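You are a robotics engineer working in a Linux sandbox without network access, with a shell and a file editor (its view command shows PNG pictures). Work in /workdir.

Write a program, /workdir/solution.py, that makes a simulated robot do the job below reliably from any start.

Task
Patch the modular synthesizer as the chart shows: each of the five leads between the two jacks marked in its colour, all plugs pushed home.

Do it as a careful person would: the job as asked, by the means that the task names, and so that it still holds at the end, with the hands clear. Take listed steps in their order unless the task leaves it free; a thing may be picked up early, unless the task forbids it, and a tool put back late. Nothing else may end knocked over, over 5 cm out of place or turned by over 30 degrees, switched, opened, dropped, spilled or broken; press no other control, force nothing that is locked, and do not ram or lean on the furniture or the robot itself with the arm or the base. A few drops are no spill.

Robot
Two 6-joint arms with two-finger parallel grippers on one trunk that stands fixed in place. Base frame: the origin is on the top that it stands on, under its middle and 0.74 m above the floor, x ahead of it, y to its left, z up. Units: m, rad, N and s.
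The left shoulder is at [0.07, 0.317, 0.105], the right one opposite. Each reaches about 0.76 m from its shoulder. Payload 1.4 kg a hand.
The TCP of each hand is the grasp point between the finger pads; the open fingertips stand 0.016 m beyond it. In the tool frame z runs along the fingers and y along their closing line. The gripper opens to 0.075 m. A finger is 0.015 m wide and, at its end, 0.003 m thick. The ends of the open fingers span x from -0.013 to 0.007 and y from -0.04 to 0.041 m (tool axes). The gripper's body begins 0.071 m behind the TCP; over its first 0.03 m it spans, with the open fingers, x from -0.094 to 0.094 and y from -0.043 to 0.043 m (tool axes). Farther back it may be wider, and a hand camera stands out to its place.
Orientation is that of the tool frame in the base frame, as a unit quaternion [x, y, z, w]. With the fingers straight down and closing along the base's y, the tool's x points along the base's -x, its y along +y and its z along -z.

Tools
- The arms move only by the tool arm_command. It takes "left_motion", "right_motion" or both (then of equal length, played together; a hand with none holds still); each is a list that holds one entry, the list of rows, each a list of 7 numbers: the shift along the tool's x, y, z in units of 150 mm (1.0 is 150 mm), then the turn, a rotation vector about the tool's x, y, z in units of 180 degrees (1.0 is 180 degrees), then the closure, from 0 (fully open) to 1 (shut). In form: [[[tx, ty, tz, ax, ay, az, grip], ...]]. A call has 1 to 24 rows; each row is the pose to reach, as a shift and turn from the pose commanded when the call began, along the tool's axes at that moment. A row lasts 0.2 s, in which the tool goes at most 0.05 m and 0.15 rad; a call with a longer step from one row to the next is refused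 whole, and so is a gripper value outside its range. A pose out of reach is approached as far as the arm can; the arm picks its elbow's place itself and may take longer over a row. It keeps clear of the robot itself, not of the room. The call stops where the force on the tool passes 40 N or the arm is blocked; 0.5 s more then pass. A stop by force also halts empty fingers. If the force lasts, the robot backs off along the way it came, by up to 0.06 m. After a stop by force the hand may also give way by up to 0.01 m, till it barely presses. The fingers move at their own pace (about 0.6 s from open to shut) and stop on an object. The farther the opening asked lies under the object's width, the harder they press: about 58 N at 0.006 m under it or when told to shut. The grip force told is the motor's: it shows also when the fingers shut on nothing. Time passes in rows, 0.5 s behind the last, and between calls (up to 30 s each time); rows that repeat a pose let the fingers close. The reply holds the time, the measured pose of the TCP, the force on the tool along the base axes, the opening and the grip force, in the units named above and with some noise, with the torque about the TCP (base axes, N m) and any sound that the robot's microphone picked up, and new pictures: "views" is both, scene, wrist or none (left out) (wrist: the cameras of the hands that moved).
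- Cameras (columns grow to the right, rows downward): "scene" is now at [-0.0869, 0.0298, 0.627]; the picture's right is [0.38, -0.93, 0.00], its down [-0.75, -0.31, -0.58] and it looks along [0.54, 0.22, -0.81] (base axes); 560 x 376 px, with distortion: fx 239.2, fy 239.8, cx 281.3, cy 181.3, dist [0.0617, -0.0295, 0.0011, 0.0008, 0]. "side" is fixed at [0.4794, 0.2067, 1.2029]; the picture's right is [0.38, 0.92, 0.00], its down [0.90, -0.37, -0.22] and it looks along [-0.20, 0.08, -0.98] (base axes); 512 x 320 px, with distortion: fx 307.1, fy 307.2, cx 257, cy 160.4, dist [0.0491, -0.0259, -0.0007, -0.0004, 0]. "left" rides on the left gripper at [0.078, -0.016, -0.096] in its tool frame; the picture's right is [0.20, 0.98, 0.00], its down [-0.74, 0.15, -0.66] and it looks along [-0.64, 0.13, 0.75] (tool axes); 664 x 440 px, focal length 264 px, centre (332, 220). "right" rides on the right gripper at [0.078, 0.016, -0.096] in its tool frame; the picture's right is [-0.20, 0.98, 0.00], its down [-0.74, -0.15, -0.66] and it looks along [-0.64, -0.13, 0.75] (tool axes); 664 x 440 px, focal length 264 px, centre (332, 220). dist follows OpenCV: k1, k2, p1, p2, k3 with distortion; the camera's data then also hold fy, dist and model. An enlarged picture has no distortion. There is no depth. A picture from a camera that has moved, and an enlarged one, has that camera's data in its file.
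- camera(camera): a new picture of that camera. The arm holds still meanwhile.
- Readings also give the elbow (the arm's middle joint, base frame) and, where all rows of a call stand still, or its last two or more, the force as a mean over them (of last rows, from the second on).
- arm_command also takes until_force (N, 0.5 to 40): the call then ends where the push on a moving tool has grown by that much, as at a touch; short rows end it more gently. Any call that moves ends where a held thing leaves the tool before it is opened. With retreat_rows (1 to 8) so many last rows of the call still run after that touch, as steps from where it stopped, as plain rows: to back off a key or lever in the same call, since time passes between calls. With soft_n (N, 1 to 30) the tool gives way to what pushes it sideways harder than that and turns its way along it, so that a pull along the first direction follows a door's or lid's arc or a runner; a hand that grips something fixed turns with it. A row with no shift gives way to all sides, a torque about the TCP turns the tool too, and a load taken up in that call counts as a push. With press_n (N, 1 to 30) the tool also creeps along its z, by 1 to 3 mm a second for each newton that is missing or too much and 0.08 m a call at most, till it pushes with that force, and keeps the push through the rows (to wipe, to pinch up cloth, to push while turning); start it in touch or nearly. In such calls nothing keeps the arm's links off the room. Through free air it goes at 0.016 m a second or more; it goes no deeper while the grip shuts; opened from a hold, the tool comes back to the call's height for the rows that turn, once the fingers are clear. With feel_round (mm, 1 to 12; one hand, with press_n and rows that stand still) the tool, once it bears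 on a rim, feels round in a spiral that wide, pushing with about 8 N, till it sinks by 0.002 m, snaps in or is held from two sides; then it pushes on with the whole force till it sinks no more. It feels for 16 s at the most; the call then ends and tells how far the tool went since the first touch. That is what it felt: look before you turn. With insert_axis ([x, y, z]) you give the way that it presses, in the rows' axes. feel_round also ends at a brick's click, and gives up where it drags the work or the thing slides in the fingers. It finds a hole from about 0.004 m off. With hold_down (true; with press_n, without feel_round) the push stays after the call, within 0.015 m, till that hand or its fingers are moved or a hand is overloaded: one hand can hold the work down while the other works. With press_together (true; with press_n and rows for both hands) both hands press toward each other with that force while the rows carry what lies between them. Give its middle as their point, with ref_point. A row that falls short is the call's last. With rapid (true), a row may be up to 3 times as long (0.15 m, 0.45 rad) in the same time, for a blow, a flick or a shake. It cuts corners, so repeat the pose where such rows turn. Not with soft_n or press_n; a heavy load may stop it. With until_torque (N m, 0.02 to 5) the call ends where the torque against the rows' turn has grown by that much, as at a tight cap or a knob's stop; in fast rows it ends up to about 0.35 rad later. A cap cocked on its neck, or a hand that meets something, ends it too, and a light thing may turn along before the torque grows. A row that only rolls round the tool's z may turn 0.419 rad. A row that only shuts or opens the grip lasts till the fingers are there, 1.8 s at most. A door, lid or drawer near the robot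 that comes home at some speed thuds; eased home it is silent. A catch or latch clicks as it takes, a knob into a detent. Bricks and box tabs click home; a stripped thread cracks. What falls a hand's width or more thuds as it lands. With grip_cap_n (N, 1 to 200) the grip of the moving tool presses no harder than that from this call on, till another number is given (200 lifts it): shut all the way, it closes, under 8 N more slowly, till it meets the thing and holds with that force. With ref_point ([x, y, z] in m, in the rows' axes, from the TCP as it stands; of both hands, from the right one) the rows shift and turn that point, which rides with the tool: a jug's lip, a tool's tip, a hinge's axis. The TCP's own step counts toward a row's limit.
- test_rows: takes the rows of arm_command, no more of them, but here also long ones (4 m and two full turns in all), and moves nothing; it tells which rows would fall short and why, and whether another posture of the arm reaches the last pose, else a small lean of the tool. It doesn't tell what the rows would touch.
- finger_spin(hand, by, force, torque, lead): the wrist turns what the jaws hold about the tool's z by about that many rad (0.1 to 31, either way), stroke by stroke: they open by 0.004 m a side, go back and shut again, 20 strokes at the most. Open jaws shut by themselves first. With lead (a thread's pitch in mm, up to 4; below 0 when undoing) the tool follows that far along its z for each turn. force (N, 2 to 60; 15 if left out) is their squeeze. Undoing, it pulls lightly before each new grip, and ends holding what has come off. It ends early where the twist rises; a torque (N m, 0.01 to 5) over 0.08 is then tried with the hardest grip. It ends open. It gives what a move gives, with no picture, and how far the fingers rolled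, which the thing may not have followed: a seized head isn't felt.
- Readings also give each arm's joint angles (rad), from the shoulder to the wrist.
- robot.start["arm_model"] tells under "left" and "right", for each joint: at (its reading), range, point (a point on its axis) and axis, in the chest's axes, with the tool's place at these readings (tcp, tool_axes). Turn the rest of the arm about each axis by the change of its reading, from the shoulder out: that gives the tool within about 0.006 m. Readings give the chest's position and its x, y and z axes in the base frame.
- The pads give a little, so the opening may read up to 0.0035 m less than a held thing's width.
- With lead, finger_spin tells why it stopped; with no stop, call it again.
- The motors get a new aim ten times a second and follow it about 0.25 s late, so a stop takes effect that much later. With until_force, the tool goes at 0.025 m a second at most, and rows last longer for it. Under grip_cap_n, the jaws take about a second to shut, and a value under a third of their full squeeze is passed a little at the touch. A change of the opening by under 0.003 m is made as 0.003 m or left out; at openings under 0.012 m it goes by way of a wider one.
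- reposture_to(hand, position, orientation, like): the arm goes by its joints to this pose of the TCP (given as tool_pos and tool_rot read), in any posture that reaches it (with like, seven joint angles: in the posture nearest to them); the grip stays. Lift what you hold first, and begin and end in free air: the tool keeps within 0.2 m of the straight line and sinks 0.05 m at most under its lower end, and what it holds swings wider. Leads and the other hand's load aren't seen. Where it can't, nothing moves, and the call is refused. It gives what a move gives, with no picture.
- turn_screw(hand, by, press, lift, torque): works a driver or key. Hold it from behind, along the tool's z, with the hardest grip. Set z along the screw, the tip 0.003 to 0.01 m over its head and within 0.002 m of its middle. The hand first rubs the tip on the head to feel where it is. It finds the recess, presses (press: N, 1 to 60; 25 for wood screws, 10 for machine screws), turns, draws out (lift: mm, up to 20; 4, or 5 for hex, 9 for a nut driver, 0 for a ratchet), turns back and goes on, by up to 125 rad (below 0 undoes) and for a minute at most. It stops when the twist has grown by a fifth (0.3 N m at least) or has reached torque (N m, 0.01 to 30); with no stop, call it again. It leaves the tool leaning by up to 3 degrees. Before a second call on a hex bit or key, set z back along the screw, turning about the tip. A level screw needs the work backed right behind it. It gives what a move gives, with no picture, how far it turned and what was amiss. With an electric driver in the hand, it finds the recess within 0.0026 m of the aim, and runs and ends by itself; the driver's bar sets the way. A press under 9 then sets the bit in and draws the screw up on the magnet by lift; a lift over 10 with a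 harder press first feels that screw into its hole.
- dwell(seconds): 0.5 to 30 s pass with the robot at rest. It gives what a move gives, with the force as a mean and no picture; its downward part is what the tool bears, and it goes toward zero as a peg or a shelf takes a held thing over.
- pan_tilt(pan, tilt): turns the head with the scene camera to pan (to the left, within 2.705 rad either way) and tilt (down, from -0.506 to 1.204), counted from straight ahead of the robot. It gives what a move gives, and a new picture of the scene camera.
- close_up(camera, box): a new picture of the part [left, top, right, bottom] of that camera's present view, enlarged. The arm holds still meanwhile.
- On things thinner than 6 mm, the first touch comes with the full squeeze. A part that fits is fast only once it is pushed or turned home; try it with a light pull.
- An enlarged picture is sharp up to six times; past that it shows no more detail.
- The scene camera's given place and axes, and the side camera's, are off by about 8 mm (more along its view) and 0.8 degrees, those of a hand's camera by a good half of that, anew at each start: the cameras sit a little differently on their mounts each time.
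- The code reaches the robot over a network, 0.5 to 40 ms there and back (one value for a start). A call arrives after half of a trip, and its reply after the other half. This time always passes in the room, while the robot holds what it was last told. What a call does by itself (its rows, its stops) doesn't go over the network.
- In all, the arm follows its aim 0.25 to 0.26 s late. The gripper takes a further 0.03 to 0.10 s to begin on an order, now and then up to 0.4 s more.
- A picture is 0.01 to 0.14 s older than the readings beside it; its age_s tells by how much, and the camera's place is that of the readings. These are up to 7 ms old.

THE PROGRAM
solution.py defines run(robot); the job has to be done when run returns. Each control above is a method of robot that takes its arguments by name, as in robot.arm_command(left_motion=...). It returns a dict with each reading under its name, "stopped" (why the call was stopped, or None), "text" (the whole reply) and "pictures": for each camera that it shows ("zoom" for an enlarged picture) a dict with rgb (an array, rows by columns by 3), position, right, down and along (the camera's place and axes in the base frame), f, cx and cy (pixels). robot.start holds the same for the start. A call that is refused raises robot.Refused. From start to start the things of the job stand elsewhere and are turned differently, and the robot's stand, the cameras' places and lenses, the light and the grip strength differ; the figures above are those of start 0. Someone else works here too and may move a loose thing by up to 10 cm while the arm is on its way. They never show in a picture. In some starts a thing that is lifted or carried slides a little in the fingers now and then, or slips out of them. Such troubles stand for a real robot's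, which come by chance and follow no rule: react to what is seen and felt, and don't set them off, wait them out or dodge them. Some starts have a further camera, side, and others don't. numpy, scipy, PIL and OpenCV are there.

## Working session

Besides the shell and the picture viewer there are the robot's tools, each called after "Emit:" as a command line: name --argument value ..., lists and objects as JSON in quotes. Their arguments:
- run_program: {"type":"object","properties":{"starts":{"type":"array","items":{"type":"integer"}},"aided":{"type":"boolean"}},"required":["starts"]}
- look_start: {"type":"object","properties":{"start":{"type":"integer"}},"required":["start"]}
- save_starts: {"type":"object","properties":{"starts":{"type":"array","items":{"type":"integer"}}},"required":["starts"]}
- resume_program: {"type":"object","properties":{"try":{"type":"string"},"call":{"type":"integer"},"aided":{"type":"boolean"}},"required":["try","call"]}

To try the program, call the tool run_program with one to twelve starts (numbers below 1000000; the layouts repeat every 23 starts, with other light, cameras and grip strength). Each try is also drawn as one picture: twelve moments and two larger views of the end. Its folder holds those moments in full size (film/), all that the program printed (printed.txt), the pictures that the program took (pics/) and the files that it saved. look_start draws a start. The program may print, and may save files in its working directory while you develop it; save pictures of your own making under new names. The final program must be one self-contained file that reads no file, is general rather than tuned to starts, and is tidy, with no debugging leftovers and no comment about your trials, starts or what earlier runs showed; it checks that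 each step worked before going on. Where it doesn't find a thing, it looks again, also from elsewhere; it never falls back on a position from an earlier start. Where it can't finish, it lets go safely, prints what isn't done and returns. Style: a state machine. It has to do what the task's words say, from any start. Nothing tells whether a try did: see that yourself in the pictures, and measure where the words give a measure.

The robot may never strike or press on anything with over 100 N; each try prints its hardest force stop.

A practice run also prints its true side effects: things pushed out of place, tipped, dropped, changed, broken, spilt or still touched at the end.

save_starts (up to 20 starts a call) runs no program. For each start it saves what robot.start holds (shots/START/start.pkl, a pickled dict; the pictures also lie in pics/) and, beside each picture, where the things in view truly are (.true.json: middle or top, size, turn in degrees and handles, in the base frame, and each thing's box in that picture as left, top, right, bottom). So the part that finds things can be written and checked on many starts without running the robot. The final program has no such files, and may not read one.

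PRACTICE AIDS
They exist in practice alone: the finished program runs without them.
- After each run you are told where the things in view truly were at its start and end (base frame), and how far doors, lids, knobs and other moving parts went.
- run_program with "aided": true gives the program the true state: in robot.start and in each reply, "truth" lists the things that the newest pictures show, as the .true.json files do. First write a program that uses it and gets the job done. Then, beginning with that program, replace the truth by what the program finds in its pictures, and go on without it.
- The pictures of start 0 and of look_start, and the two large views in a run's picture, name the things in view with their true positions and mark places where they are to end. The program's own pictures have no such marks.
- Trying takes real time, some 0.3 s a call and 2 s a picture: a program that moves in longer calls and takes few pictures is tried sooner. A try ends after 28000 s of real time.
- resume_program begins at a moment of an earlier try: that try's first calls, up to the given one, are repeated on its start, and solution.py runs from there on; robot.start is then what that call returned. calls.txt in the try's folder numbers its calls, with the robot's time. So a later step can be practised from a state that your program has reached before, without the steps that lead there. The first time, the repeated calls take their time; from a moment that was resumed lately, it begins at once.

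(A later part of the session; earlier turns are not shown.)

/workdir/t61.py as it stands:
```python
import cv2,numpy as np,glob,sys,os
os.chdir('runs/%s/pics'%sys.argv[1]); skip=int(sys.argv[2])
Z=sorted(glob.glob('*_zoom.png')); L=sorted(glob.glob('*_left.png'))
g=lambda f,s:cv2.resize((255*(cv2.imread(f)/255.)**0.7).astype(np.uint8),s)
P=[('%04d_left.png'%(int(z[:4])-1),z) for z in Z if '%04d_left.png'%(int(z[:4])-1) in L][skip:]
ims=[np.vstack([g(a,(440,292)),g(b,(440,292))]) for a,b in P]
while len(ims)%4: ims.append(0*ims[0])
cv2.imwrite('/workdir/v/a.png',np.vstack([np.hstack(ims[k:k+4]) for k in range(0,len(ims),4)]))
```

```bash
cd /workdir && cat src/g_plan.py
```

```text
# ------------------------------------------------------------------ choosing grips and places

WORK_OPENING, REGRIP_OPENING, HOVER, LOW = 0.033, 0.024, 0.065, 0.022
MOST_PITCH, LAST_SLANT, MOST_TIPPED = np.radians([104, 14, 13])
ENTRY_DEPTH, ENTRY_FORCE, FULL_FORCE, MOST_FORCE, CORD_FORCE = 0.012, 9.0, 30.0, 37.0, 12.0


def tightness(gap):
    """The cost of coming near to things."""
    return 40 * np.maximum(0.015 - gap, 0)


def shunning(rots, shunned):
    """The cost of orientations that are like those which did not work."""
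    return 0.5 * sum(turn_between(rots, R) < 0.4 for R in shunned)


def backed(pose, distance):
    """The pose drawn back along the fingers."""
    return pose.shifted(-distance * pose.R[:, 2])


class Grip:
    """How the hand of `arm` takes a plug, `at` a distance behind its tip; `gaps` are those to the two open pads.

    With `to_insert`, the plug is to be swung along the fingers and put in; otherwise it is only to be moved.
    """

    def __init__(self, arm, plug, at, gaps, to_insert, pose=None):
        self.arm, self.plug, self.at, self.gaps, self.to_insert, self.pose = arm, plug, at, gaps, to_insert, pose
        self.point, self.radius = plug.point(at), RADIUS_AT[at]
        self.opening = 2 * self.radius + sum(gaps)

    def afloat(self, room):
        """Whether the lead hangs so high there that the fingers need not go down to what is under it."""
        return self.point[2] - room.level_at(self.point) > (0.022 if abs(self.plug.axis[2]) > 0.35 else 0.04)

    def places(self, room, rots):
        """For each orientation, the tool's place with the lead between the pads and, unless it is afloat, the fingertips down."""
        places = self.point - rots @ (PINCH + [0, (self.gaps[0] - self.gaps[1]) / 2, 0])
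        if self.afloat(room):
            return places + 0.004 * rots[:, :, 2]
        corners = [(FINGER_END[k] + [0, self.radius + 0.001, 0]) * [1, side, 1] for k in range(3) for side in (-1, 1)]
        sunk = max(room.level_at(self.point), self.point[2] - 0.011) - places[:, 2] - (rots[:, 2] @ np.transpose(corners)).min(axis=1)
        return places - (sunk / np.maximum(-rots[:, 2, 2], 0.5))[:, None] * rots[:, :, 2]

    def renewed(self, room, plug):
        """The same grip on the plug as it is seen now."""
        grip = Grip(self.arm, plug, self.at, self.gaps, self.to_insert)
        grip.pose = Pose(grip.places(room, self.pose.R[None])[0], self.pose.R)
        return grip

    def is_near(self, other):
        return self.arm is other.arm and turn_between(self.pose.R, other.pose.R) < 0.6 \
            and np.linalg.norm(self.pose.p - other.pose.p) < 0.06

    def litter_cost(self, litter, rots):
        """The cost of other leads' parts that lie under the fingers or between them."""
        x, y = (rots[:, :, k] @ (litter - self.point).T for k in (0, 1))
        low, high = self.radius + np.array(self.gaps) + 0.004
        return np.minimum(0.06 * np.sum((np.abs(x) < 0.012) & (y > -low) & (y < high), axis=1), 4.0)


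def pad_gaps(at):
    """The ways to open the fingers round a part of a lead, each with its cost: wide, narrow, or close on one side."""
    wide = WORK_OPENING / 2 - RADIUS_AT[at]
    return [((wide, wide), 0.0), ((0.005, 0.005), 0.4), ((0.0015, 0.009), 0.7), ((0.009, 0.0015), 0.7)]


def hover_pose(arm, pose):
    """From where a grip's pose is approached: back along the fingers, tipped as far as the reach demands."""
    return arm.kin.eased(backed(pose, HOVER)) or backed(pose, LOW)


def grip_room(room, arm, pose, opening):
    """The least gap on the way down to a grip's pose."""
    if arm.kin.slack(pose) < 0.04 or arm.kin.slack(backed(pose, LOW)) < 0.02:
        return -1.0
    gap = room.clearance(arm, pose, opening, touching=True)
    if gap < 0:
        return gap
    return min(gap, *(room.clearance(arm, *stage, touching=True) for stage in
                      ((pose, 0.004), (backed(pose, LOW), opening), (hover_pose(arm, pose), opening))))


GRIP_ROTS = np.array([exp_rot(heading(facing) * roll) @ hand_rot(facing, lean)
                      for facing in np.radians(np.arange(0, 360, 8)) for lean in np.radians(np.arange(-40, 31, 8))
                      for roll in np.radians(np.arange(-32, 33, 8))])


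def best_grip(room, grip, forwards=0.0, present=None, shunned=(), litter=(), limit=np.inf):
    """The cost and tool pose of the best way to make a grip, if there is one that costs less than `limit`.

    `forwards` is the cost of having the tip of a plug to insert on the camera's side. The hand's orientation
    stays near the `present` one and away from those `shunned`, and the fingers keep off the `litter`.
    """
    arm, axis = grip.arm, grip.plug.axis
    rots = exp_rot(UP * bearing(axis)) @ GRIP_ROTS
    x, y, z = (axis @ rots).T
    skew, pitch, roll = np.abs(np.arcsin(np.clip(y, -1, 1))), np.arctan2(x, z), np.abs(np.arcsin(rots[:, 2, 1]))
    end_on = np.abs(rots @ unit(backed(Pose(PINCH, np.eye(3)), -2 * LOW).p - arm.mount.p) @ axis)
    costs = 1.0 * skew + 2.5 * skew ** 2 + (0.4 if grip.afloat(room) else 1.0) * (1.2 * roll + 2 * roll ** 2) \
        + 0.3 * np.abs(np.arcsin(rots[:, 2, 0])) + 12 * np.maximum(end_on - 0.87, 0) + np.where(skew > 0.55, np.inf, 0)
    if grip.to_insert:
        costs += 0.6 * np.maximum(np.abs(pitch) - 1.25, 0) + 0.2 * (pitch < -0.2) + forwards * (pitch > 0.4) \
            + np.where(np.abs(pitch) > MOST_PITCH, np.inf, 0)
    if present is not None:
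        costs += 0.3 * turn_between(rots, present)
    costs += shunning(rots, shunned)
    rots, costs = rots[costs < limit], costs[costs < limit]
    if len(litter):
        costs += grip.litter_cost(litter, rots)
    places, (spheres, radii) = grip.places(room, rots), hand_spheres(arm, Pose(0 * UP, np.eye(3)), grip.opening)
    points = places[:, None] + np.swapaxes(rots @ spheres.T, 1, 2)
    gaps = (np.minimum(room.distance(points), room.case_distance(points) + BRUSH * (radii < 0.006)) - radii)
    gaps = gaps[:, 8 * bool(room.level_at(grip.point)):].min(axis=1)
    bounds, best = costs + np.where(gaps > 0, tightness(gaps), np.inf), (limit, None)
    for k in np.argsort(bounds):
        if bounds[k] >= best[0]:
            break
        pose = Pose(places[k], rots[k])
        gap = grip_room(room, arm, pose, grip.opening)
        if gap > 0:
            best = cheapest([best, (costs[k] + tightness(gap) + 2 * max(0.12 - arm.kin.slack(backed(pose, LOW)), 0), pose)])
    return best


def cord_grip(arm, point, way, gaps):
    """A grip on a cord that runs along `way` through a point."""
    return Grip(arm, Plug(None, point + (CORD_AT - BARREL_MIDDLE) * way, way), CORD_AT, gaps, False)


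def haul_path(room, grip, top, length, place):
    """Poses that carry a gripped cord, `length` from the `top` of its plug, high over to a place or as near as it reaches.

    The hand does not turn, which would wind the cord round a finger. None if there is no room.
    """
    arm, reach = grip.arm, 0.85 * length - 0.018
    goal = top + unit(place - top) * min(reach, np.linalg.norm(place - top))

    def pose(point, height):
        R = hand_rot(np.clip(arm.kin.facing(grip.pose), *(arm.kin.outward(point) + np.radians([72, 288]))))
        return arm.kin.eased(Pose(point * [1, 1, 0] + height * UP - R @ PINCH, R))

    corners = [grip.pose, backed(grip.pose, 0.01), pose(grip.point, max(grip.point[2] + 0.01, 0.13))]
    for point in np.linspace(grip.point, goal, 4)[1:-1]:
        corners.append(pose(point, top[2] + np.clip(reach ** 2 - np.sum((point - top)[:2] ** 2), 0.03 ** 2, 0.09 ** 2) ** 0.5))
    corners.append(pose(goal, goal[2]))
    path = all(corners) and arm.kin.sweep(corners)
    return path if path and min(room.clearance(arm, stage, 0.004, touching=True) for stage in path) > 0 else None


def best_haul(room, arm, cords, places, shunned):
    """The best grip on a traced cord, far from its plug and off the `shunned` points, and the path on which to carry it.

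    `places` tells for each jack whose cord may be taken where that is to go.
    """
    points, options = np.concatenate([np.linspace(cord[:-1], cord[1:], 6).reshape(-1, 3) for cord in cords.values()]), []
    for jack, (gaps, narrow) in product(places, pad_gaps(CORD_AT)[:2]):
        for k in range(9, min(len(cords[jack]) - 2, int(0.7 * CORD_LENGTH / CORD_STEP)), 2):
            tried = sum(np.linalg.norm(cords[jack][k] - point) < 0.025 for point in shunned)
            options.append((8 * (CORD_LENGTH - k * CORD_STEP) + narrow + 0.8 * tried, jack, k, gaps))
    best = (np.inf, None, None)
    for cost, jack, k, gaps in sorted(options):
        if cost >= best[0]:
            break
        cord = cords[jack]
        grip = cord_grip(arm, cord[k], unit(cord[k + 2] - cord[k - 2]), gaps)
        own = np.linalg.norm(points[:, None] - cord[k - 5:k + 6], axis=2).min(axis=1) < 0.006
        effort, grip.pose = best_grip(room, grip, litter=points[~own & (points[:, 2] > cord[k, 2] - 0.015)], limit=best[0] - cost)
        path = grip.pose and haul_path(room, grip, cord[0], k * CORD_STEP, places[jack])
        if path:
            best = cheapest([best, (cost + effort + abs(unit(path[-1].into(cord[0]))[1]), grip, path)])
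    return best[1:]


def best_drop(room, arm, held, cord, clutter, outwards):
    """The tool pose that lays a held plug on the table, at a free place that the left hand reaches with ease.

    With `outwards`, the plug points away from that arm, whose hand can then take it with the cord on the camera's side.
    """
    left, now = room.arms[0], held.moved(arm.pose)
    places, rots = [], []
    for x in np.arange(-0.06, 0.13, 0.02):
        for y in np.outer([-1, 1], CASE_Y + np.arange(0.06, 0.19, 0.02)).ravel():
            place = room.panel.out([x, y, -PANEL_Z])
            cost = 1.5 * np.linalg.norm(place - now.middle) + 2 * (abs(y) - CASE_Y) \
                + 8 * max(abs(left.kin.radius(place) - 0.31) - 0.05, 0)
            cost += 20 * cord.fixed * max(np.linalg.norm(place - cord.end) - 0.7 * CORD_LENGTH, 0)
            if len(clutter):
                cost += 20 * max(0.055 - np.linalg.norm(clutter - place, axis=1).min(), 0)
            places.append((cost, place))
    for facing in bearing(arm.pose.R[:, 0]) + np.radians(np.arange(0, 360, 15)):
        for lean in np.radians(np.arange(-40, 31, 10)):
            R = hand_rot(facing, lean)
            rots.append((0.35 * turn_between(R, arm.pose.R) + 1.5 * abs((R @ held.axis)[2]), R))
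    costs = np.add.outer([cost for cost, _ in places], [cost for cost, _ in rots])
    pointing = np.array([bearing(R @ held.axis) for _, R in rots])
    for row, (_, place) in zip(costs, places):
        row += 0.6 * cord.fixed * np.abs(wrap(pointing - bearing(place - cord.end))) \
            + 3 * outwards * np.maximum(np.abs(wrap(pointing - left.kin.outward(place))) - 1.5, 0)
    best = (np.inf, None)
    for i, j in zip(*np.unravel_index(np.argsort(costs, axis=None)[:6000], costs.shape)):
        if costs[i, j] >= best[0]:
            break
        R = rots[j][1]
        drop = Pose(places[i][1] - R @ held.middle, R)
        lowest = min(drop.out([held.tip, held.point(PLUG_LENGTH)])[:, 2].min() - 0.003, -BARREL_RADIUS,
                     drop.out(FINGER_END)[:, 2].min() - 0.001)
        drop = drop.shifted(-UP * lowest)
        gap = grip_room(room, arm, drop, WORK_OPENING) - BRUSH
        if gap > 0.003:
            ends = drop.out([held.tip, held.point(PLUG_LENGTH + 0.02)])
            cost = costs[i, j] + 30 * max(0.012 - gap, 0) + 30 * max(0.025 - room.case_distance(ends).min(), 0) \
                + 20 * cord.moved(drop).strain(held)
            best = cheapest([best, (cost, drop)])
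    return best[1]


def lookout(room, arm, spot, earlier):
    """A pose with a clear view of the table round a spot, from elsewhere than the `earlier` eyes."""
    around = spot * [1, 1, 0] + grid(*[np.linspace(-0.08, 0.08, 7)] * 2).reshape(-1, 3)
    around = around[room.case_distance(around) > 0.005]
    sight, options = arm.mount.R @ unit([0, -0.2, 1]), []
    for facing, lean, distance in product(np.radians(np.arange(0, 360, 15)), np.radians(np.arange(-36, 37, 12)), (0.26, 0.33)):
        R = hand_rot(facing, lean)
        eye = spot - distance * R @ sight
        pose = Pose(eye - R @ arm.mount.p, R)
        cost = 2 * (1 + (R @ sight)[2]) + distance + 0.5 * np.linalg.norm(pose.p - arm.aim.p) \
            + 0.1 * abs(arm.kin.facing(pose) - arm.kin.facing(arm.aim)) + 5 * max(0.12 - pose.p[2], 0) \
            + sum(8 * max(0.12 - np.linalg.norm(eye - other), 0) for other in earlier)
        options.append((cost + 3 * (1 - room.in_sight(eye, around, 0).sum() / max(len(around), 1)), pose))
    for _, pose in sorted(options, key=lambda option: option[0]):
        if arm.kin.slack(pose) > 0.1 and room.clearance(arm, pose, arm.jaws) > 0.025 \
                and room.cord_distance(hand_spheres(arm, pose, arm.jaws)[0]).min() > 0.01:
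            return pose
    return None


class Pivot:
    """A swing of a lightly held plug about its tip, which bears on a side of the case, till it is nearly upright.

    The hand pushes along `push`. Slants of the plug and leans of the fingers are counted towards it.
    """

    def __init__(self, held, wanted, spot, push, first_lean, sign=None):
        self.pinch, self.push = pinch_on(held), push
        self.length = np.linalg.norm(held.tip - self.pinch)
        self.spot = spot + UP * np.clip(0.082 - self.length, 0.031, 0.042)
        self.sign = sign or np.sign(pitch_in_hand(held) - wanted)
        self.leans = first_lean, LAST_SLANT - self.sign * wanted
        self.slant = self.sign * pitch_in_hand(held) + first_lean

    def pose(self, share, beyond=0.0):
        """The tool pose after a share of the swing, pushed on by `beyond`."""
        slant = np.interp(share, [0, 0.8], [max(self.slant, LAST_SLANT), LAST_SLANT])
        R = hand_rot(bearing(self.sign * self.push), self.sign * np.interp(share, [0.4, 1], self.leans))
        pinch = self.spot + self.length * (UP * np.cos(slant) - self.push * np.sin(slant))
        return Pose(pinch + beyond * self.push - R @ self.pinch, R)


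def best_pivot(room, arm, held, cord, wanted, clutter, shunned):
    """The best way to swing a held plug to the pitch `wanted`, off the `shunned` spots; None if there is no room for it."""
    faces = [([x, side * (CASE_Y + 0.003)], [0, -side], 2 * abs(x - 0.04)) for side in (-1, 1) for x in np.arange(-0.04, 0.11, 0.02)]
    faces += [([CASE_X[0] - 0.003, y], [1, 0], 0.8 - 0.5 * cord.fixed) for y in np.outer([-1, 1], [0.10, 0.12, 0.135]).ravel()]
    options = []
    for (place, inwards, cost), skew, lean in product(faces, np.radians(np.arange(-36, 37, 9)), np.radians(np.arange(-30, 21, 10))):
        pivot = Pivot(held, wanted, room.panel.out([*place, -PANEL_Z]), exp_rot(UP * skew) @ room.panel.R @ [*inwards, 0], lean)
        start = pivot.pose(0, -0.022)
        trailing = cord.moved(start)
        if LAST_SLANT < pivot.slant < 1.5 and trailing.strain(held) < 0.025:
            cost += 1.2 * max(pivot.slant - 0.95, 0) + 0.5 * abs(lean - pivot.leans[1]) + 0.5 * abs(skew) + skew ** 2 \
                + 2 * np.linalg.norm(start.p - arm.pose.p) + 25 * trailing.strain(held) + 0.15 * max(abs(trailing.winding) - np.pi, 0)
            cost += 0.5 * sum(np.linalg.norm((spot - pivot.spot)[:2]) < 0.03 for spot in shunned) \
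                + 1.2 * room.overhang(arm, pivot.pose(1))
            cost += 0.6 * np.any(np.linalg.norm((clutter - pivot.spot + 0.02 * pivot.push)[:, :2], axis=1) < 0.03)
            options.append((cost, pivot))
    best = (np.inf, None)
    for cost, pivot in sorted(options, key=lambda option: option[0]):
        if cost >= best[0]:
            break
        slack = min(arm.kin.slack(pivot.pose(*at)) for at in ((0, -0.022), (0, 0.015), (1, 0.02), (1, -0.03)))
        if slack > 0.03:
            gap = min(room.clearance(arm, pivot.pose(*at), 0.014) + extra
                      for *at, extra in ((0, -0.022, 0), (0, 0, 0), (0.4, 0, 0.004), (1, 0, 0.008)))
            if gap > 0:
                best = cheapest([best, (cost + 60 * max(0.014 - gap, 0) + 3 * max(0.1 - slack, 0), pivot)])
    return best[1]


def upright_pose(panel, held, R, jack, height):
    """The tool pose nearest to `R` that holds the plug square to the panel, its tip at a height over a jack."""
    R = least_rot(R @ held.axis, -panel.R[:, 2]) @ R
    return Pose(panel.out(jack_place(jack) + UP * height) - R @ held.tip, R)


def entry_pose(arm, panel, held, R, jack, height):
    """The upright pose, tipped about the plug's tip as little as the reach demands, and by what angle."""
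    pose = upright_pose(panel, held, R, jack, height)
    tip, hinge = pose.out(held.tip), np.cross(heading(arm.kin.outward(pose.out(arm.kin.wrist))), UP)
    for angle in np.radians(sorted(np.arange(-7, 36), key=abs)):
        R = exp_rot(hinge * angle) @ pose.R
        if arm.kin.slack(Pose(tip - R @ held.tip, R)) > 0.02:
            return Pose(tip - R @ held.tip, R), abs(angle)
    return pose, np.inf


def pressing_pose(arm, panel, held, R, jack, depth, force):
    """The command that pushes the held plug straight down a jack, in which it is `depth` deep."""
    return arm.kin.loaded(upright_pose(panel, held, R, jack, -depth), held.middle, -force * panel.R[:, 2])


def press_holds(room, arm, panel, colour, facings, jack):
    """Ways to hold a plug that stands in a jack for pressing it home, as (cost, plug in the hand, orientation).

    `panel` is where the arm reckons the panel to be.
    """
    holds = []
    for facing, pitch in product(facings, np.radians(np.arange(-24, 25, 4))):
        hold = plug_in_hand(colour, pitch, PINCH + [0.001, 0, 0], PINCH_AT + 0.002)
        pose = upright_pose(panel, hold, hand_rot(facing, -pitch), jack, -SHAFT_LENGTH)
        gap = room.as_seen(panel).clearance(arm, pose, REGRIP_OPENING, ignore=jack, reach=-0.1)
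        if gap > 0:
            slack = min(arm.kin.slack(pressing_pose(arm, panel, hold, pose.R, jack, SHAFT_LENGTH, FULL_FORCE)),
                        arm.kin.slack(pose.shifted((SHAFT_LENGTH - ENTRY_DEPTH) * UP)) + 0.05)
            cost = 0.8 * abs(pitch) + 60 * max(0.01 - gap, 0) + 6 * max(0.15 - slack, 0) + 20 * max(0.02 - slack, 0)
            holds.append((cost, hold, pose.R))
    return holds


def best_stance(room, arm, panel, held, cord, jack):
    """The cost and orientation of the hand's best stance for putting the held plug into a jack of the panel."""
    options = []
    for facing in arm.kin.outward(room.jack_point(jack)) + np.radians(np.arange(75, 286, 7)):
        R = hand_rot(facing, -pitch_in_hand(held))
        (above, tipped), (entered, bent) = (entry_pose(arm, panel, held, R, jack, h) for h in (0.004, -ENTRY_DEPTH))
        gap = min(room.as_seen(panel).clearance(arm, pose, REGRIP_OPENING) for pose in (above, entered))
        if gap > 0 and max(tipped, bent) < MOST_TIPPED:
            slack = arm.kin.slack(arm.kin.loaded(entered, held.middle, -ENTRY_FORCE * UP))
            cost = 60 * max(0.012 - gap, 0) + 4 * max(0.12 - slack, 0) + 3 * tipped + 8 * bent
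            trailing = cord.moved(above)
            options.append((cost + 0.15 * abs(trailing.winding) + 25 * trailing.strain(held), facing, R))
    best = (np.inf, None)
    for cost, facing, R in sorted(options, key=lambda option: option[0])[:10]:
        holds = press_holds(room, arm, panel, held.colour, [facing], jack) if cost < best[0] else []
        if holds:
            best = cheapest([best, (cost + cheapest(holds)[0], R)])
    return best
```

```bash
cd /workdir && cat src/ff_cord.py; cat dbg.py; cat exp/full.py exp/haul.py; cat build.sh; python3 t61.py 045_start43 0
```

```text
# ------------------------------------------------------------------ tracing cords

# A cord is traced in steps of this length, each of which may bend aside in these ways.
CORD_STEP = 0.006
BENDS = np.array([size * heading(turn)[:2] for size, count in ((0, 1), (0.22, 6), (0.48, 10), (0.8, 12))
                  for turn in np.linspace(0, 2 * np.pi, count, endpoint=False)])
# The outline (x, y, z) of the nearly shut fingers in the tool frame.
SHUT_FINGERS = [(x, side * y, z) for x, y, z in ((0.0, 0.01, 0.016), (0.012, 0.04, -0.07), (-0.03, 0.045, -0.09)) for side in (-1, 1)]


class CordView:
    """A hand's picture as evidence of where cords run; `panel` is where that picture shows the panel."""

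    def __init__(self, room, arm, view, panel):
        self.room, self.view = room, view
        self.members = {colour: cv2.GaussianBlur(member, (0, 0), 1.0) for colour, member in colour_maps(view).items()}
        self.bare = 1 - np.minimum(cv2.dilate(sum(self.members.values()), np.ones((3, 3))), 1)
        cv2.fillConvexPoly(self.bare, cv2.convexHull(view.project((view.pose * arm.mount.inverse()).out(SHUT_FINGERS)).astype(np.int32)), 0)
        view.pose = room.panel * panel.inverse() * view.pose

    def support(self, colour, points, ways):
        """How much the picture speaks for a cord through these points, or against it."""
        view, member = self.view, self.members[colour]
        across = np.cross(ways, unit(points - view.pose.p))
        middle, *flanks = (view.project(points + k * 0.005 * unit(across)) for k in (0, -1, 1))
        ridge = view.sample(member, middle) - 0.45 * sum(view.sample(member, flank) for flank in flanks)
        hidden = (points[..., 2] < PANEL_Z) & self.room.in_sight(view.pose.p, points, PANEL_Z)
        return (ridge * np.linalg.norm(across, axis=-1) - 0.25 * view.sample(self.bare, middle)) * view.inside(middle) * ~hidden


def traced_cord(room, views, jack, length):
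    """Points along the cord of a seated plug, as far as the views bear them out; found by a beam search."""
    starts = room.jack_point(jack, PLUG_LENGTH - SHAFT_LENGTH) + grid(*[[-0.002, 0, 0.002]] * 2).reshape(-1, 1, 3)
    paths, gains = starts + np.outer([-CORD_STEP, 0], UP), np.zeros((len(starts), 1))
    for _ in range(int(length / CORD_STEP)):
        way = unit(paths[:, -1] - paths[:, -2])
        side = unit(np.cross(way, [0.6, 0.7, 0.4]))
        ways = unit(way[:, None] + BENDS @ np.stack([side, np.cross(way, side)], 1))
        points = paths[:, -1:] + CORD_STEP * ways
        support = np.mean([view.support(room.seated[jack], points, ways) for view in views], axis=0)
        again = np.linalg.norm(points[:, :, None] - paths[:, None, :-3], axis=3).min(axis=2, initial=1.0) < 0.005
        sunk = np.minimum(room.case_distance(points), points[..., 2]) < -0.003
        gain = gains[:, -1:] + support * ~again - 0.12 - 0.4 * np.sum(BENDS ** 2, axis=1) - sunk
        order = np.argsort(-gain, axis=None)
        cells = np.round(np.concatenate([points / 0.003, ways / 0.4], 2).reshape(-1, 6)[order])
        i, j = np.unravel_index(order[np.sort(np.unique(cells, axis=0, return_index=True)[1])[:300]], gain.shape)
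        paths, gains = np.concatenate([paths[i], points[i, j, None]], 1), np.c_[gains[i], gain[i, j]]
    return paths[0, 1:2 + gains[0].argmax()]


np.set_printoptions(precision=4,suppress=True,linewidth=220)
_LOG=open('log.txt','w')
def log(*a):
    print(*a,file=_LOG); _LOG.flush()
def things(r,name): return [t for t in r.get('truth',[]) if t['name']==name]
def extra(a): return [l.replace('hand out of reach, approached as far as the arm can','OOR')[:130] for l in a.reply['text'].split('\n') if not l.startswith(('left_','right_','chest','head ','time','stops so far')) and 'joints allow' not in l]
def say(a,tag=''):
    log('   ',a.side[0],tag,'t%.1f'%a.reply['time'],'p',a.pose.p.round(3),'z',a.pose.R[:,2].round(2),'f%d'%np.degrees(bearing(a.pose.R[:,0])),'err',np.round((a.pose.p-a.aim.p)*1e3,1),'F',np.array(a.reply[a.side+'_contact_force']),'o',a.opening,a.reply[a.side+'_grip_force'],*extra(a))
def true_panel(c,yaw):
    R=exp_rot(UP*np.radians(yaw+90)); return Pose(np.array([c[0],c[1],PANEL_Z])+R@[-0.028,0,0],R)
def ps(p): return None if p is None else '%s %s ax%s dir%d pitch%d s%.2f'%(p.colour,p.middle.round(4),p.axis.round(2),np.degrees(bearing(p.axis)),np.degrees(pitch_in_hand(p)),p.score)
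_N=[0]; _LIMIT=[2000]
class Spy:
    def __init__(s,r): s.r=r; s.start=r.start; s.Refused=r.Refused; s.time=0
    def __getattr__(s,n):
        def f(**k):
            if _N[0]>_LIMIT[0]: raise SystemError('call budget')
            rep=getattr(s.r,n)(**k); _N[0]+=1; s.time=rep.get('time',s.time)
            for c,p in (rep.get('pictures') or {}).items():
                log('      pic call',_N[0],n,k.get('camera',''),*[(t['name'][0],t['centre'],t['tilt']) for t in rep.get('truth',[]) if 'plug' in t['name'] and t['name'].startswith(str(_JOB[0].colour if _JOB else ''))])
            return rep
        return f
_JOB=[]
def _wrap(owner,name,show):
    f=owner[name] if isinstance(owner,dict) else getattr(owner,name)
    def g(*a,**k):
        r=f(*a,**k); show(r,*a,**k); return r
    g.__name__=name
    if isinstance(owner,dict): owner[name]=g
    else: setattr(owner,name,g)
_wrap(Arm,'follow',lambda r,a,*x,**k: say(a,'T' if k.get('turn')==0.145 else ''))
_wrap(Room,'loose_plugs',lambda r,*a,**k: log('      loose',[ps(p) for p in r]))
_wrap(Room,'route',lambda r,*a,**k: log('      route',r[0] and len(r[0]),'gap %.3f'%r[1],'top %.2f'%max(p.p[2] for p in r[0] or [a[2]])))
_wrap(globals(),'held_plug',lambda r,*a,**k: log('      held',ps(r),'tip',r.tip))
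_wrap(globals(),'fit_panel',lambda r,*a,**k: log('      panel',r[0].p,np.degrees(log_rot(r[0].R)).round(1),len(r[1]),*([{k:round(float(v),2) for k,v in r[1].items()}] if len(a[2])==15 and a[3]==0.01 and _JOB[0].room.seated else [])))
_wrap(globals(),'best_drop',lambda r,*a,**k: log('      drop',r and ps(a[2].moved(r))))
_wrap(globals(),'best_pivot',lambda r,*a,**k: log('      pivot',r and (r.spot.round(3),'push',int(np.degrees(bearing(r.push))),'slant',int(np.degrees(r.slant)),np.degrees(r.leans).round(),'L%.3f'%r.length,'strain %.3f w%d'%(a[3].moved(r.pose(0,-0.022)).strain(a[2]),np.degrees(a[3].moved(r.pose(0,-0.022)).winding)))))
_wrap(globals(),'best_stance',lambda r,*a,**k: log('      stance',a[5],'r%.3f'%a[1].kin.radius(a[2].out(jack_place(a[5]))),'pitch%d'%np.degrees(pitch_in_hand(a[3])),'%.2f'%r[0],r[1] is not None and int(np.degrees(bearing(r[1][:,0])))))
_wrap(globals(),'standing_plug',lambda r,*a,**k: log('      standing',a[3],'rise %.4f s%.2f'%(r.rise,r.score)))
_wrap(Job,'tip_over_jack',lambda r,j: log('      tip',(r*1e3).round(1),'tilt',np.degrees((j.left.pose.R@j.held.axis)@j.panel.R)[:2].round(1),'k%.1f'%(j.farther[2]*1e3)))
_wrap(Arm,'settle',lambda r,a: log('      settle'))
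_wrap(globals(),'lookout',lambda r,*a: log('      lookout',a[2].round(2),r and r.p.round(2)))
_wrap(Arm,'reaches',lambda r,*a: r or log('      unreachable'))
_wrap(Job,'choose_grip',lambda r,j,*a,**k: log('      grip',r and (j.grip.arm.side,j.grip.to_insert,j.grip.at,np.round(np.array(j.grip.gaps)*1e3).tolist(),ps(j.grip.plug),j.grip.pose.R[:,2].round(2),int(np.degrees(bearing(j.grip.pose.R[:,0]))))))
import pickle,io,base64,zlib,types
class _P(pickle.Pickler):
    def persistent_id(s,o):
        if isinstance(o,Spy): return 'robot'
        if isinstance(o,type) and globals().get(o.__name__) is o and o.__name__ in _OWN: return o.__name__
        if isinstance(o,np.ndarray) and o.size>50000: return 'big'
_OWN=('Job','Arm','Head','Room','Pose','View','Plug','Kinematics','Cord','Grip')
def snapshot(job,name):
    b=io.BytesIO(); _P(b).dump((job,name,_N[0])); open('state_%d_%s.pkl'%(_N[0],name),'wb').write(b.getvalue())
def restore(robot,blob):
    spy=Spy(robot); spy.time=robot.start.get('time',0)
    class U(pickle.Unpickler):
        def persistent_load(s,i): return spy if i=='robot' else None if i=='big' else globals()[i]
    job,name,_N[0]=U(io.BytesIO(zlib.decompress(base64.b64decode(blob)))).load(); _JOB[:]=[job]
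    for a in job.room.arms: a.__dict__.setdefault('calibrated',False)
    for k in ('shunned_rots','shunned_spots','missed_points'): job.__dict__.setdefault(k,[])
    job.__dict__.setdefault('hauls',Counter())
    return job,getattr(job,name)
def drive(job,state,until=None,hook=None,calls=1500):
    _JOB[:]=[job]; _LIMIT[0]=_N[0]+calls
    while state:
        snapshot(job,state.__name__)
        log('==',state.__name__,job.colour,'call',_N[0],'t%.0f'%job.robot.time)
        name=state.__name__; t0=__import__('time').process_time()
        try: state=state()
        except (Hitch,job.robot.Refused) as e:
            t='SNAG' if isinstance(e,Snag) else str(e).replace('stopped in ','').replace('(left hand)','')
            log('HITCH',t); state=job.after(e)
        t0=__import__('time').process_time()-t0
        if t0>4: log('      cpu %.0f'%t0)
        if hook: hook(job,name)
        if until and until(job,name): break
    print('seated',len(job.room.seated),'home',len(job.home),'hitches',sum(job.hitches.values()))
def peek(job,name):
    if name=='lift_clear':
        job.head.look(job.room.panel.out([0.03,0,0.04]),0.24)
def jac(kin,q):
    p=kin.tool(q); J=np.zeros((6,6))
    for i in range(6):
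        d=kin.tool(q+1e-5*np.eye(6)[i]); J[:,i]=np.r_[d.p-p.p,log_rot(d.R@p.R.T)]/1e-5
    return J
def jlog(a):
    q=np.array(a.reply[a.side+'_joint angles'])[[0,1,3,4,5,6]]; qm=a.kin.joints(a.pose); qc=a.kin.joints(a.aim)
    tau=jac(a.kin,qm).T@np.r_[a.force,a.reply[a.side+'_moment']]
    log('      J dq',((qc-qm)*1e3).round(1),'tau',tau.round(2),'M',a.reply[a.side+'_moment'],'qerr',((q-qm)*1e3).round(0))
_wrap(Job,'meet_case',lambda r,j,p,w: log('      wall %.1f slant %d'%((r.spot-p.spot)@p.push*1e3,np.degrees(r.slant))))
_wrap(Job,'room_near',lambda r,j,a,p: r is j.room or log('      drift',((j.room.panel.into(p)-r.panel.into(p))*1e3).round(0)))
_wrap(globals(),'fingers_offset',lambda r,*a: log('      fingers',r is not None and (r*1e3).round(1)))
def _cords(r,j,d):
    pickle.dump({k:v for k,v in r.items()},open('cords_%d.pkl'%_N[0],'wb'))
    log('      cords',*['%s%s n%d r%.3f'%(j.room.seated[k][0],k,len(c),min(j.left.kin.radius(p)+(p[2]>FOOT_HEIGHT) for p in c)) for k,c in r.items()])
_wrap(Job,'trace_cords',_cords)
_wrap(globals(),'best_haul',lambda r,*a: log('      haul',r[0] and (r[0].point.round(3),r[0].plug.axis.round(2),np.round(np.array(r[0].gaps)*1e3),r[0].pose.R[:,2].round(2),int(np.degrees(bearing(r[0].pose.R[:,0]))),len(r[1]),r[1][-1].p.round(3),int(np.degrees(bearing(r[1][-1].R[:,0]))))))
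_wrap(globals(),'caught_cords',lambda r,*a: log('      cords',[(int(np.degrees(bearing(w))),round(float(w[2]),1),int(np.degrees(bearing(n)))) for p,w,n in r]))
def run(robot):
    job=Job(Spy(robot)); drive(job,job.survey,hook=peek,until=lambda j,n: sum(j.hitches.values())>=14 or j.setbacks>12,calls=2400)
def run(robot):
    job,state=resumed(robot)
    def pics(j,n):
        if n in('haul','lift_clear'): j.left.look(); j.head.look(j.room.jack_point((0,1),0.0),0.22)
    if state.__name__=='finish': drive(job,job.tidy,hook=pics,calls=500,until=lambda j,n:j.snags>3)
    else: job.tries["reach the plug"]=5; drive(job,job.fetch,hook=pics,calls=500,until=lambda j,n: n=='take' and j.held is not None or j.snags>3)
#!/bin/bash
# build.sh [exp]  -> solution.py
cd /workdir
if [ -n "$1" ]; then cat src/*.py dbg.py exp/$1.py > solution.py; else cat src/*.py > solution.py; fi
python3 -m py_compile solution.pyTraceback (most recent call last):
  File "/workdir/t61.py", line 5, in <module>
    P=[('%04d_left.png'%(int(z[:4])-1),z) for z in Z if '%04d_left.png'%(int(z[:4])-1) in L][skip:]
                                                                         ~~~^^^^^^^
ValueError: invalid literal for int() with base 10: '780_'
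```

```bash
cd /workdir && cat t61.py; ls runs/045_start43 runs/045_start43/pics | head -100
```

```text
import cv2,numpy as np,glob,sys,os
os.chdir('runs/%s/pics'%sys.argv[1]); skip=int(sys.argv[2])
Z=sorted(glob.glob('*_zoom.png')); L=sorted(glob.glob('*_left.png'))
g=lambda f,s:cv2.resize((255*(cv2.imread(f)/255.)**0.7).astype(np.uint8),s)
P=[('%04d_left.png'%(int(z[:4])-1),z) for z in Z if '%04d_left.png'%(int(z[:4])-1) in L][skip:]
ims=[np.vstack([g(a,(440,292)),g(b,(440,292))]) for a,b in P]
while len(ims)%4: ims.append(0*ims[0])
cv2.imwrite('/workdir/v/a.png',np.vstack([np.hstack(ims[k:k+4]) for k in range(0,len(ims),4)]))
runs/045_start43:
calls.txt
cords_775.pkl
cords_935.pkl
film
film.png
log.txt
pics
printed.txt
solution.py
state_1000_approach.pkl
state_1003_close_in.pkl
state_1007_take.pkl
state_1012_approach.pkl
state_1015_close_in.pkl
state_1019_take.pkl
state_725_fetch.pkl
state_775_haul.pkl
state_815_lift_clear.pkl
state_820_choose_lead.pkl
state_820_search.pkl
state_825_approach.pkl
state_838_close_in.pkl
state_842_take.pkl
state_847_approach.pkl
state_850_close_in.pkl
state_854_take.pkl
state_859_approach.pkl
state_862_search.pkl
state_870_approach.pkl
state_885_close_in.pkl
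state_889_take.pkl
state_894_approach.pkl
state_894_fetch.pkl
state_935_haul.pkl
state_968_lift_clear.pkl
state_973_choose_lead.pkl
state_973_search.pkl
state_979_approach.pkl
state_991_close_in.pkl
state_995_take.pkl

runs/045_start43/pics:
1004_left.json
1004_left.png
1027_left.json
1027_left.png
1028_zoom.json
1028_zoom.png
1032_left.json
1032_left.png
1033_zoom.json
1033_zoom.png
1039_zoom.json
1039_zoom.png
1050_zoom.json
1050_zoom.png
1051_left.json
1051_left.png
1053_zoom.json
1053_zoom.png
1062_zoom.json
1062_zoom.png
1063_left.json
1063_left.png
1065_zoom.json
1065_zoom.png
1074_zoom.json
1074_zoom.png
1075_left.json
1075_left.png
1078_zoom.json
1078_zoom.png
780_zoom.json
780_zoom.png
795_left.json
795_left.png
797_left.json
797_left.png
799_left.json
799_left.png
801_left.json
801_left.png
816_left.json
816_left.png
822_left.json
822_left.png
827_left.json
827_left.png
831_left.json
831_left.png
848_left.json
848_left.png
871_left.json
871_left.png
872_zoom.json
872_zoom.png
876_left.json
876_left.png
877_zoom.json
```

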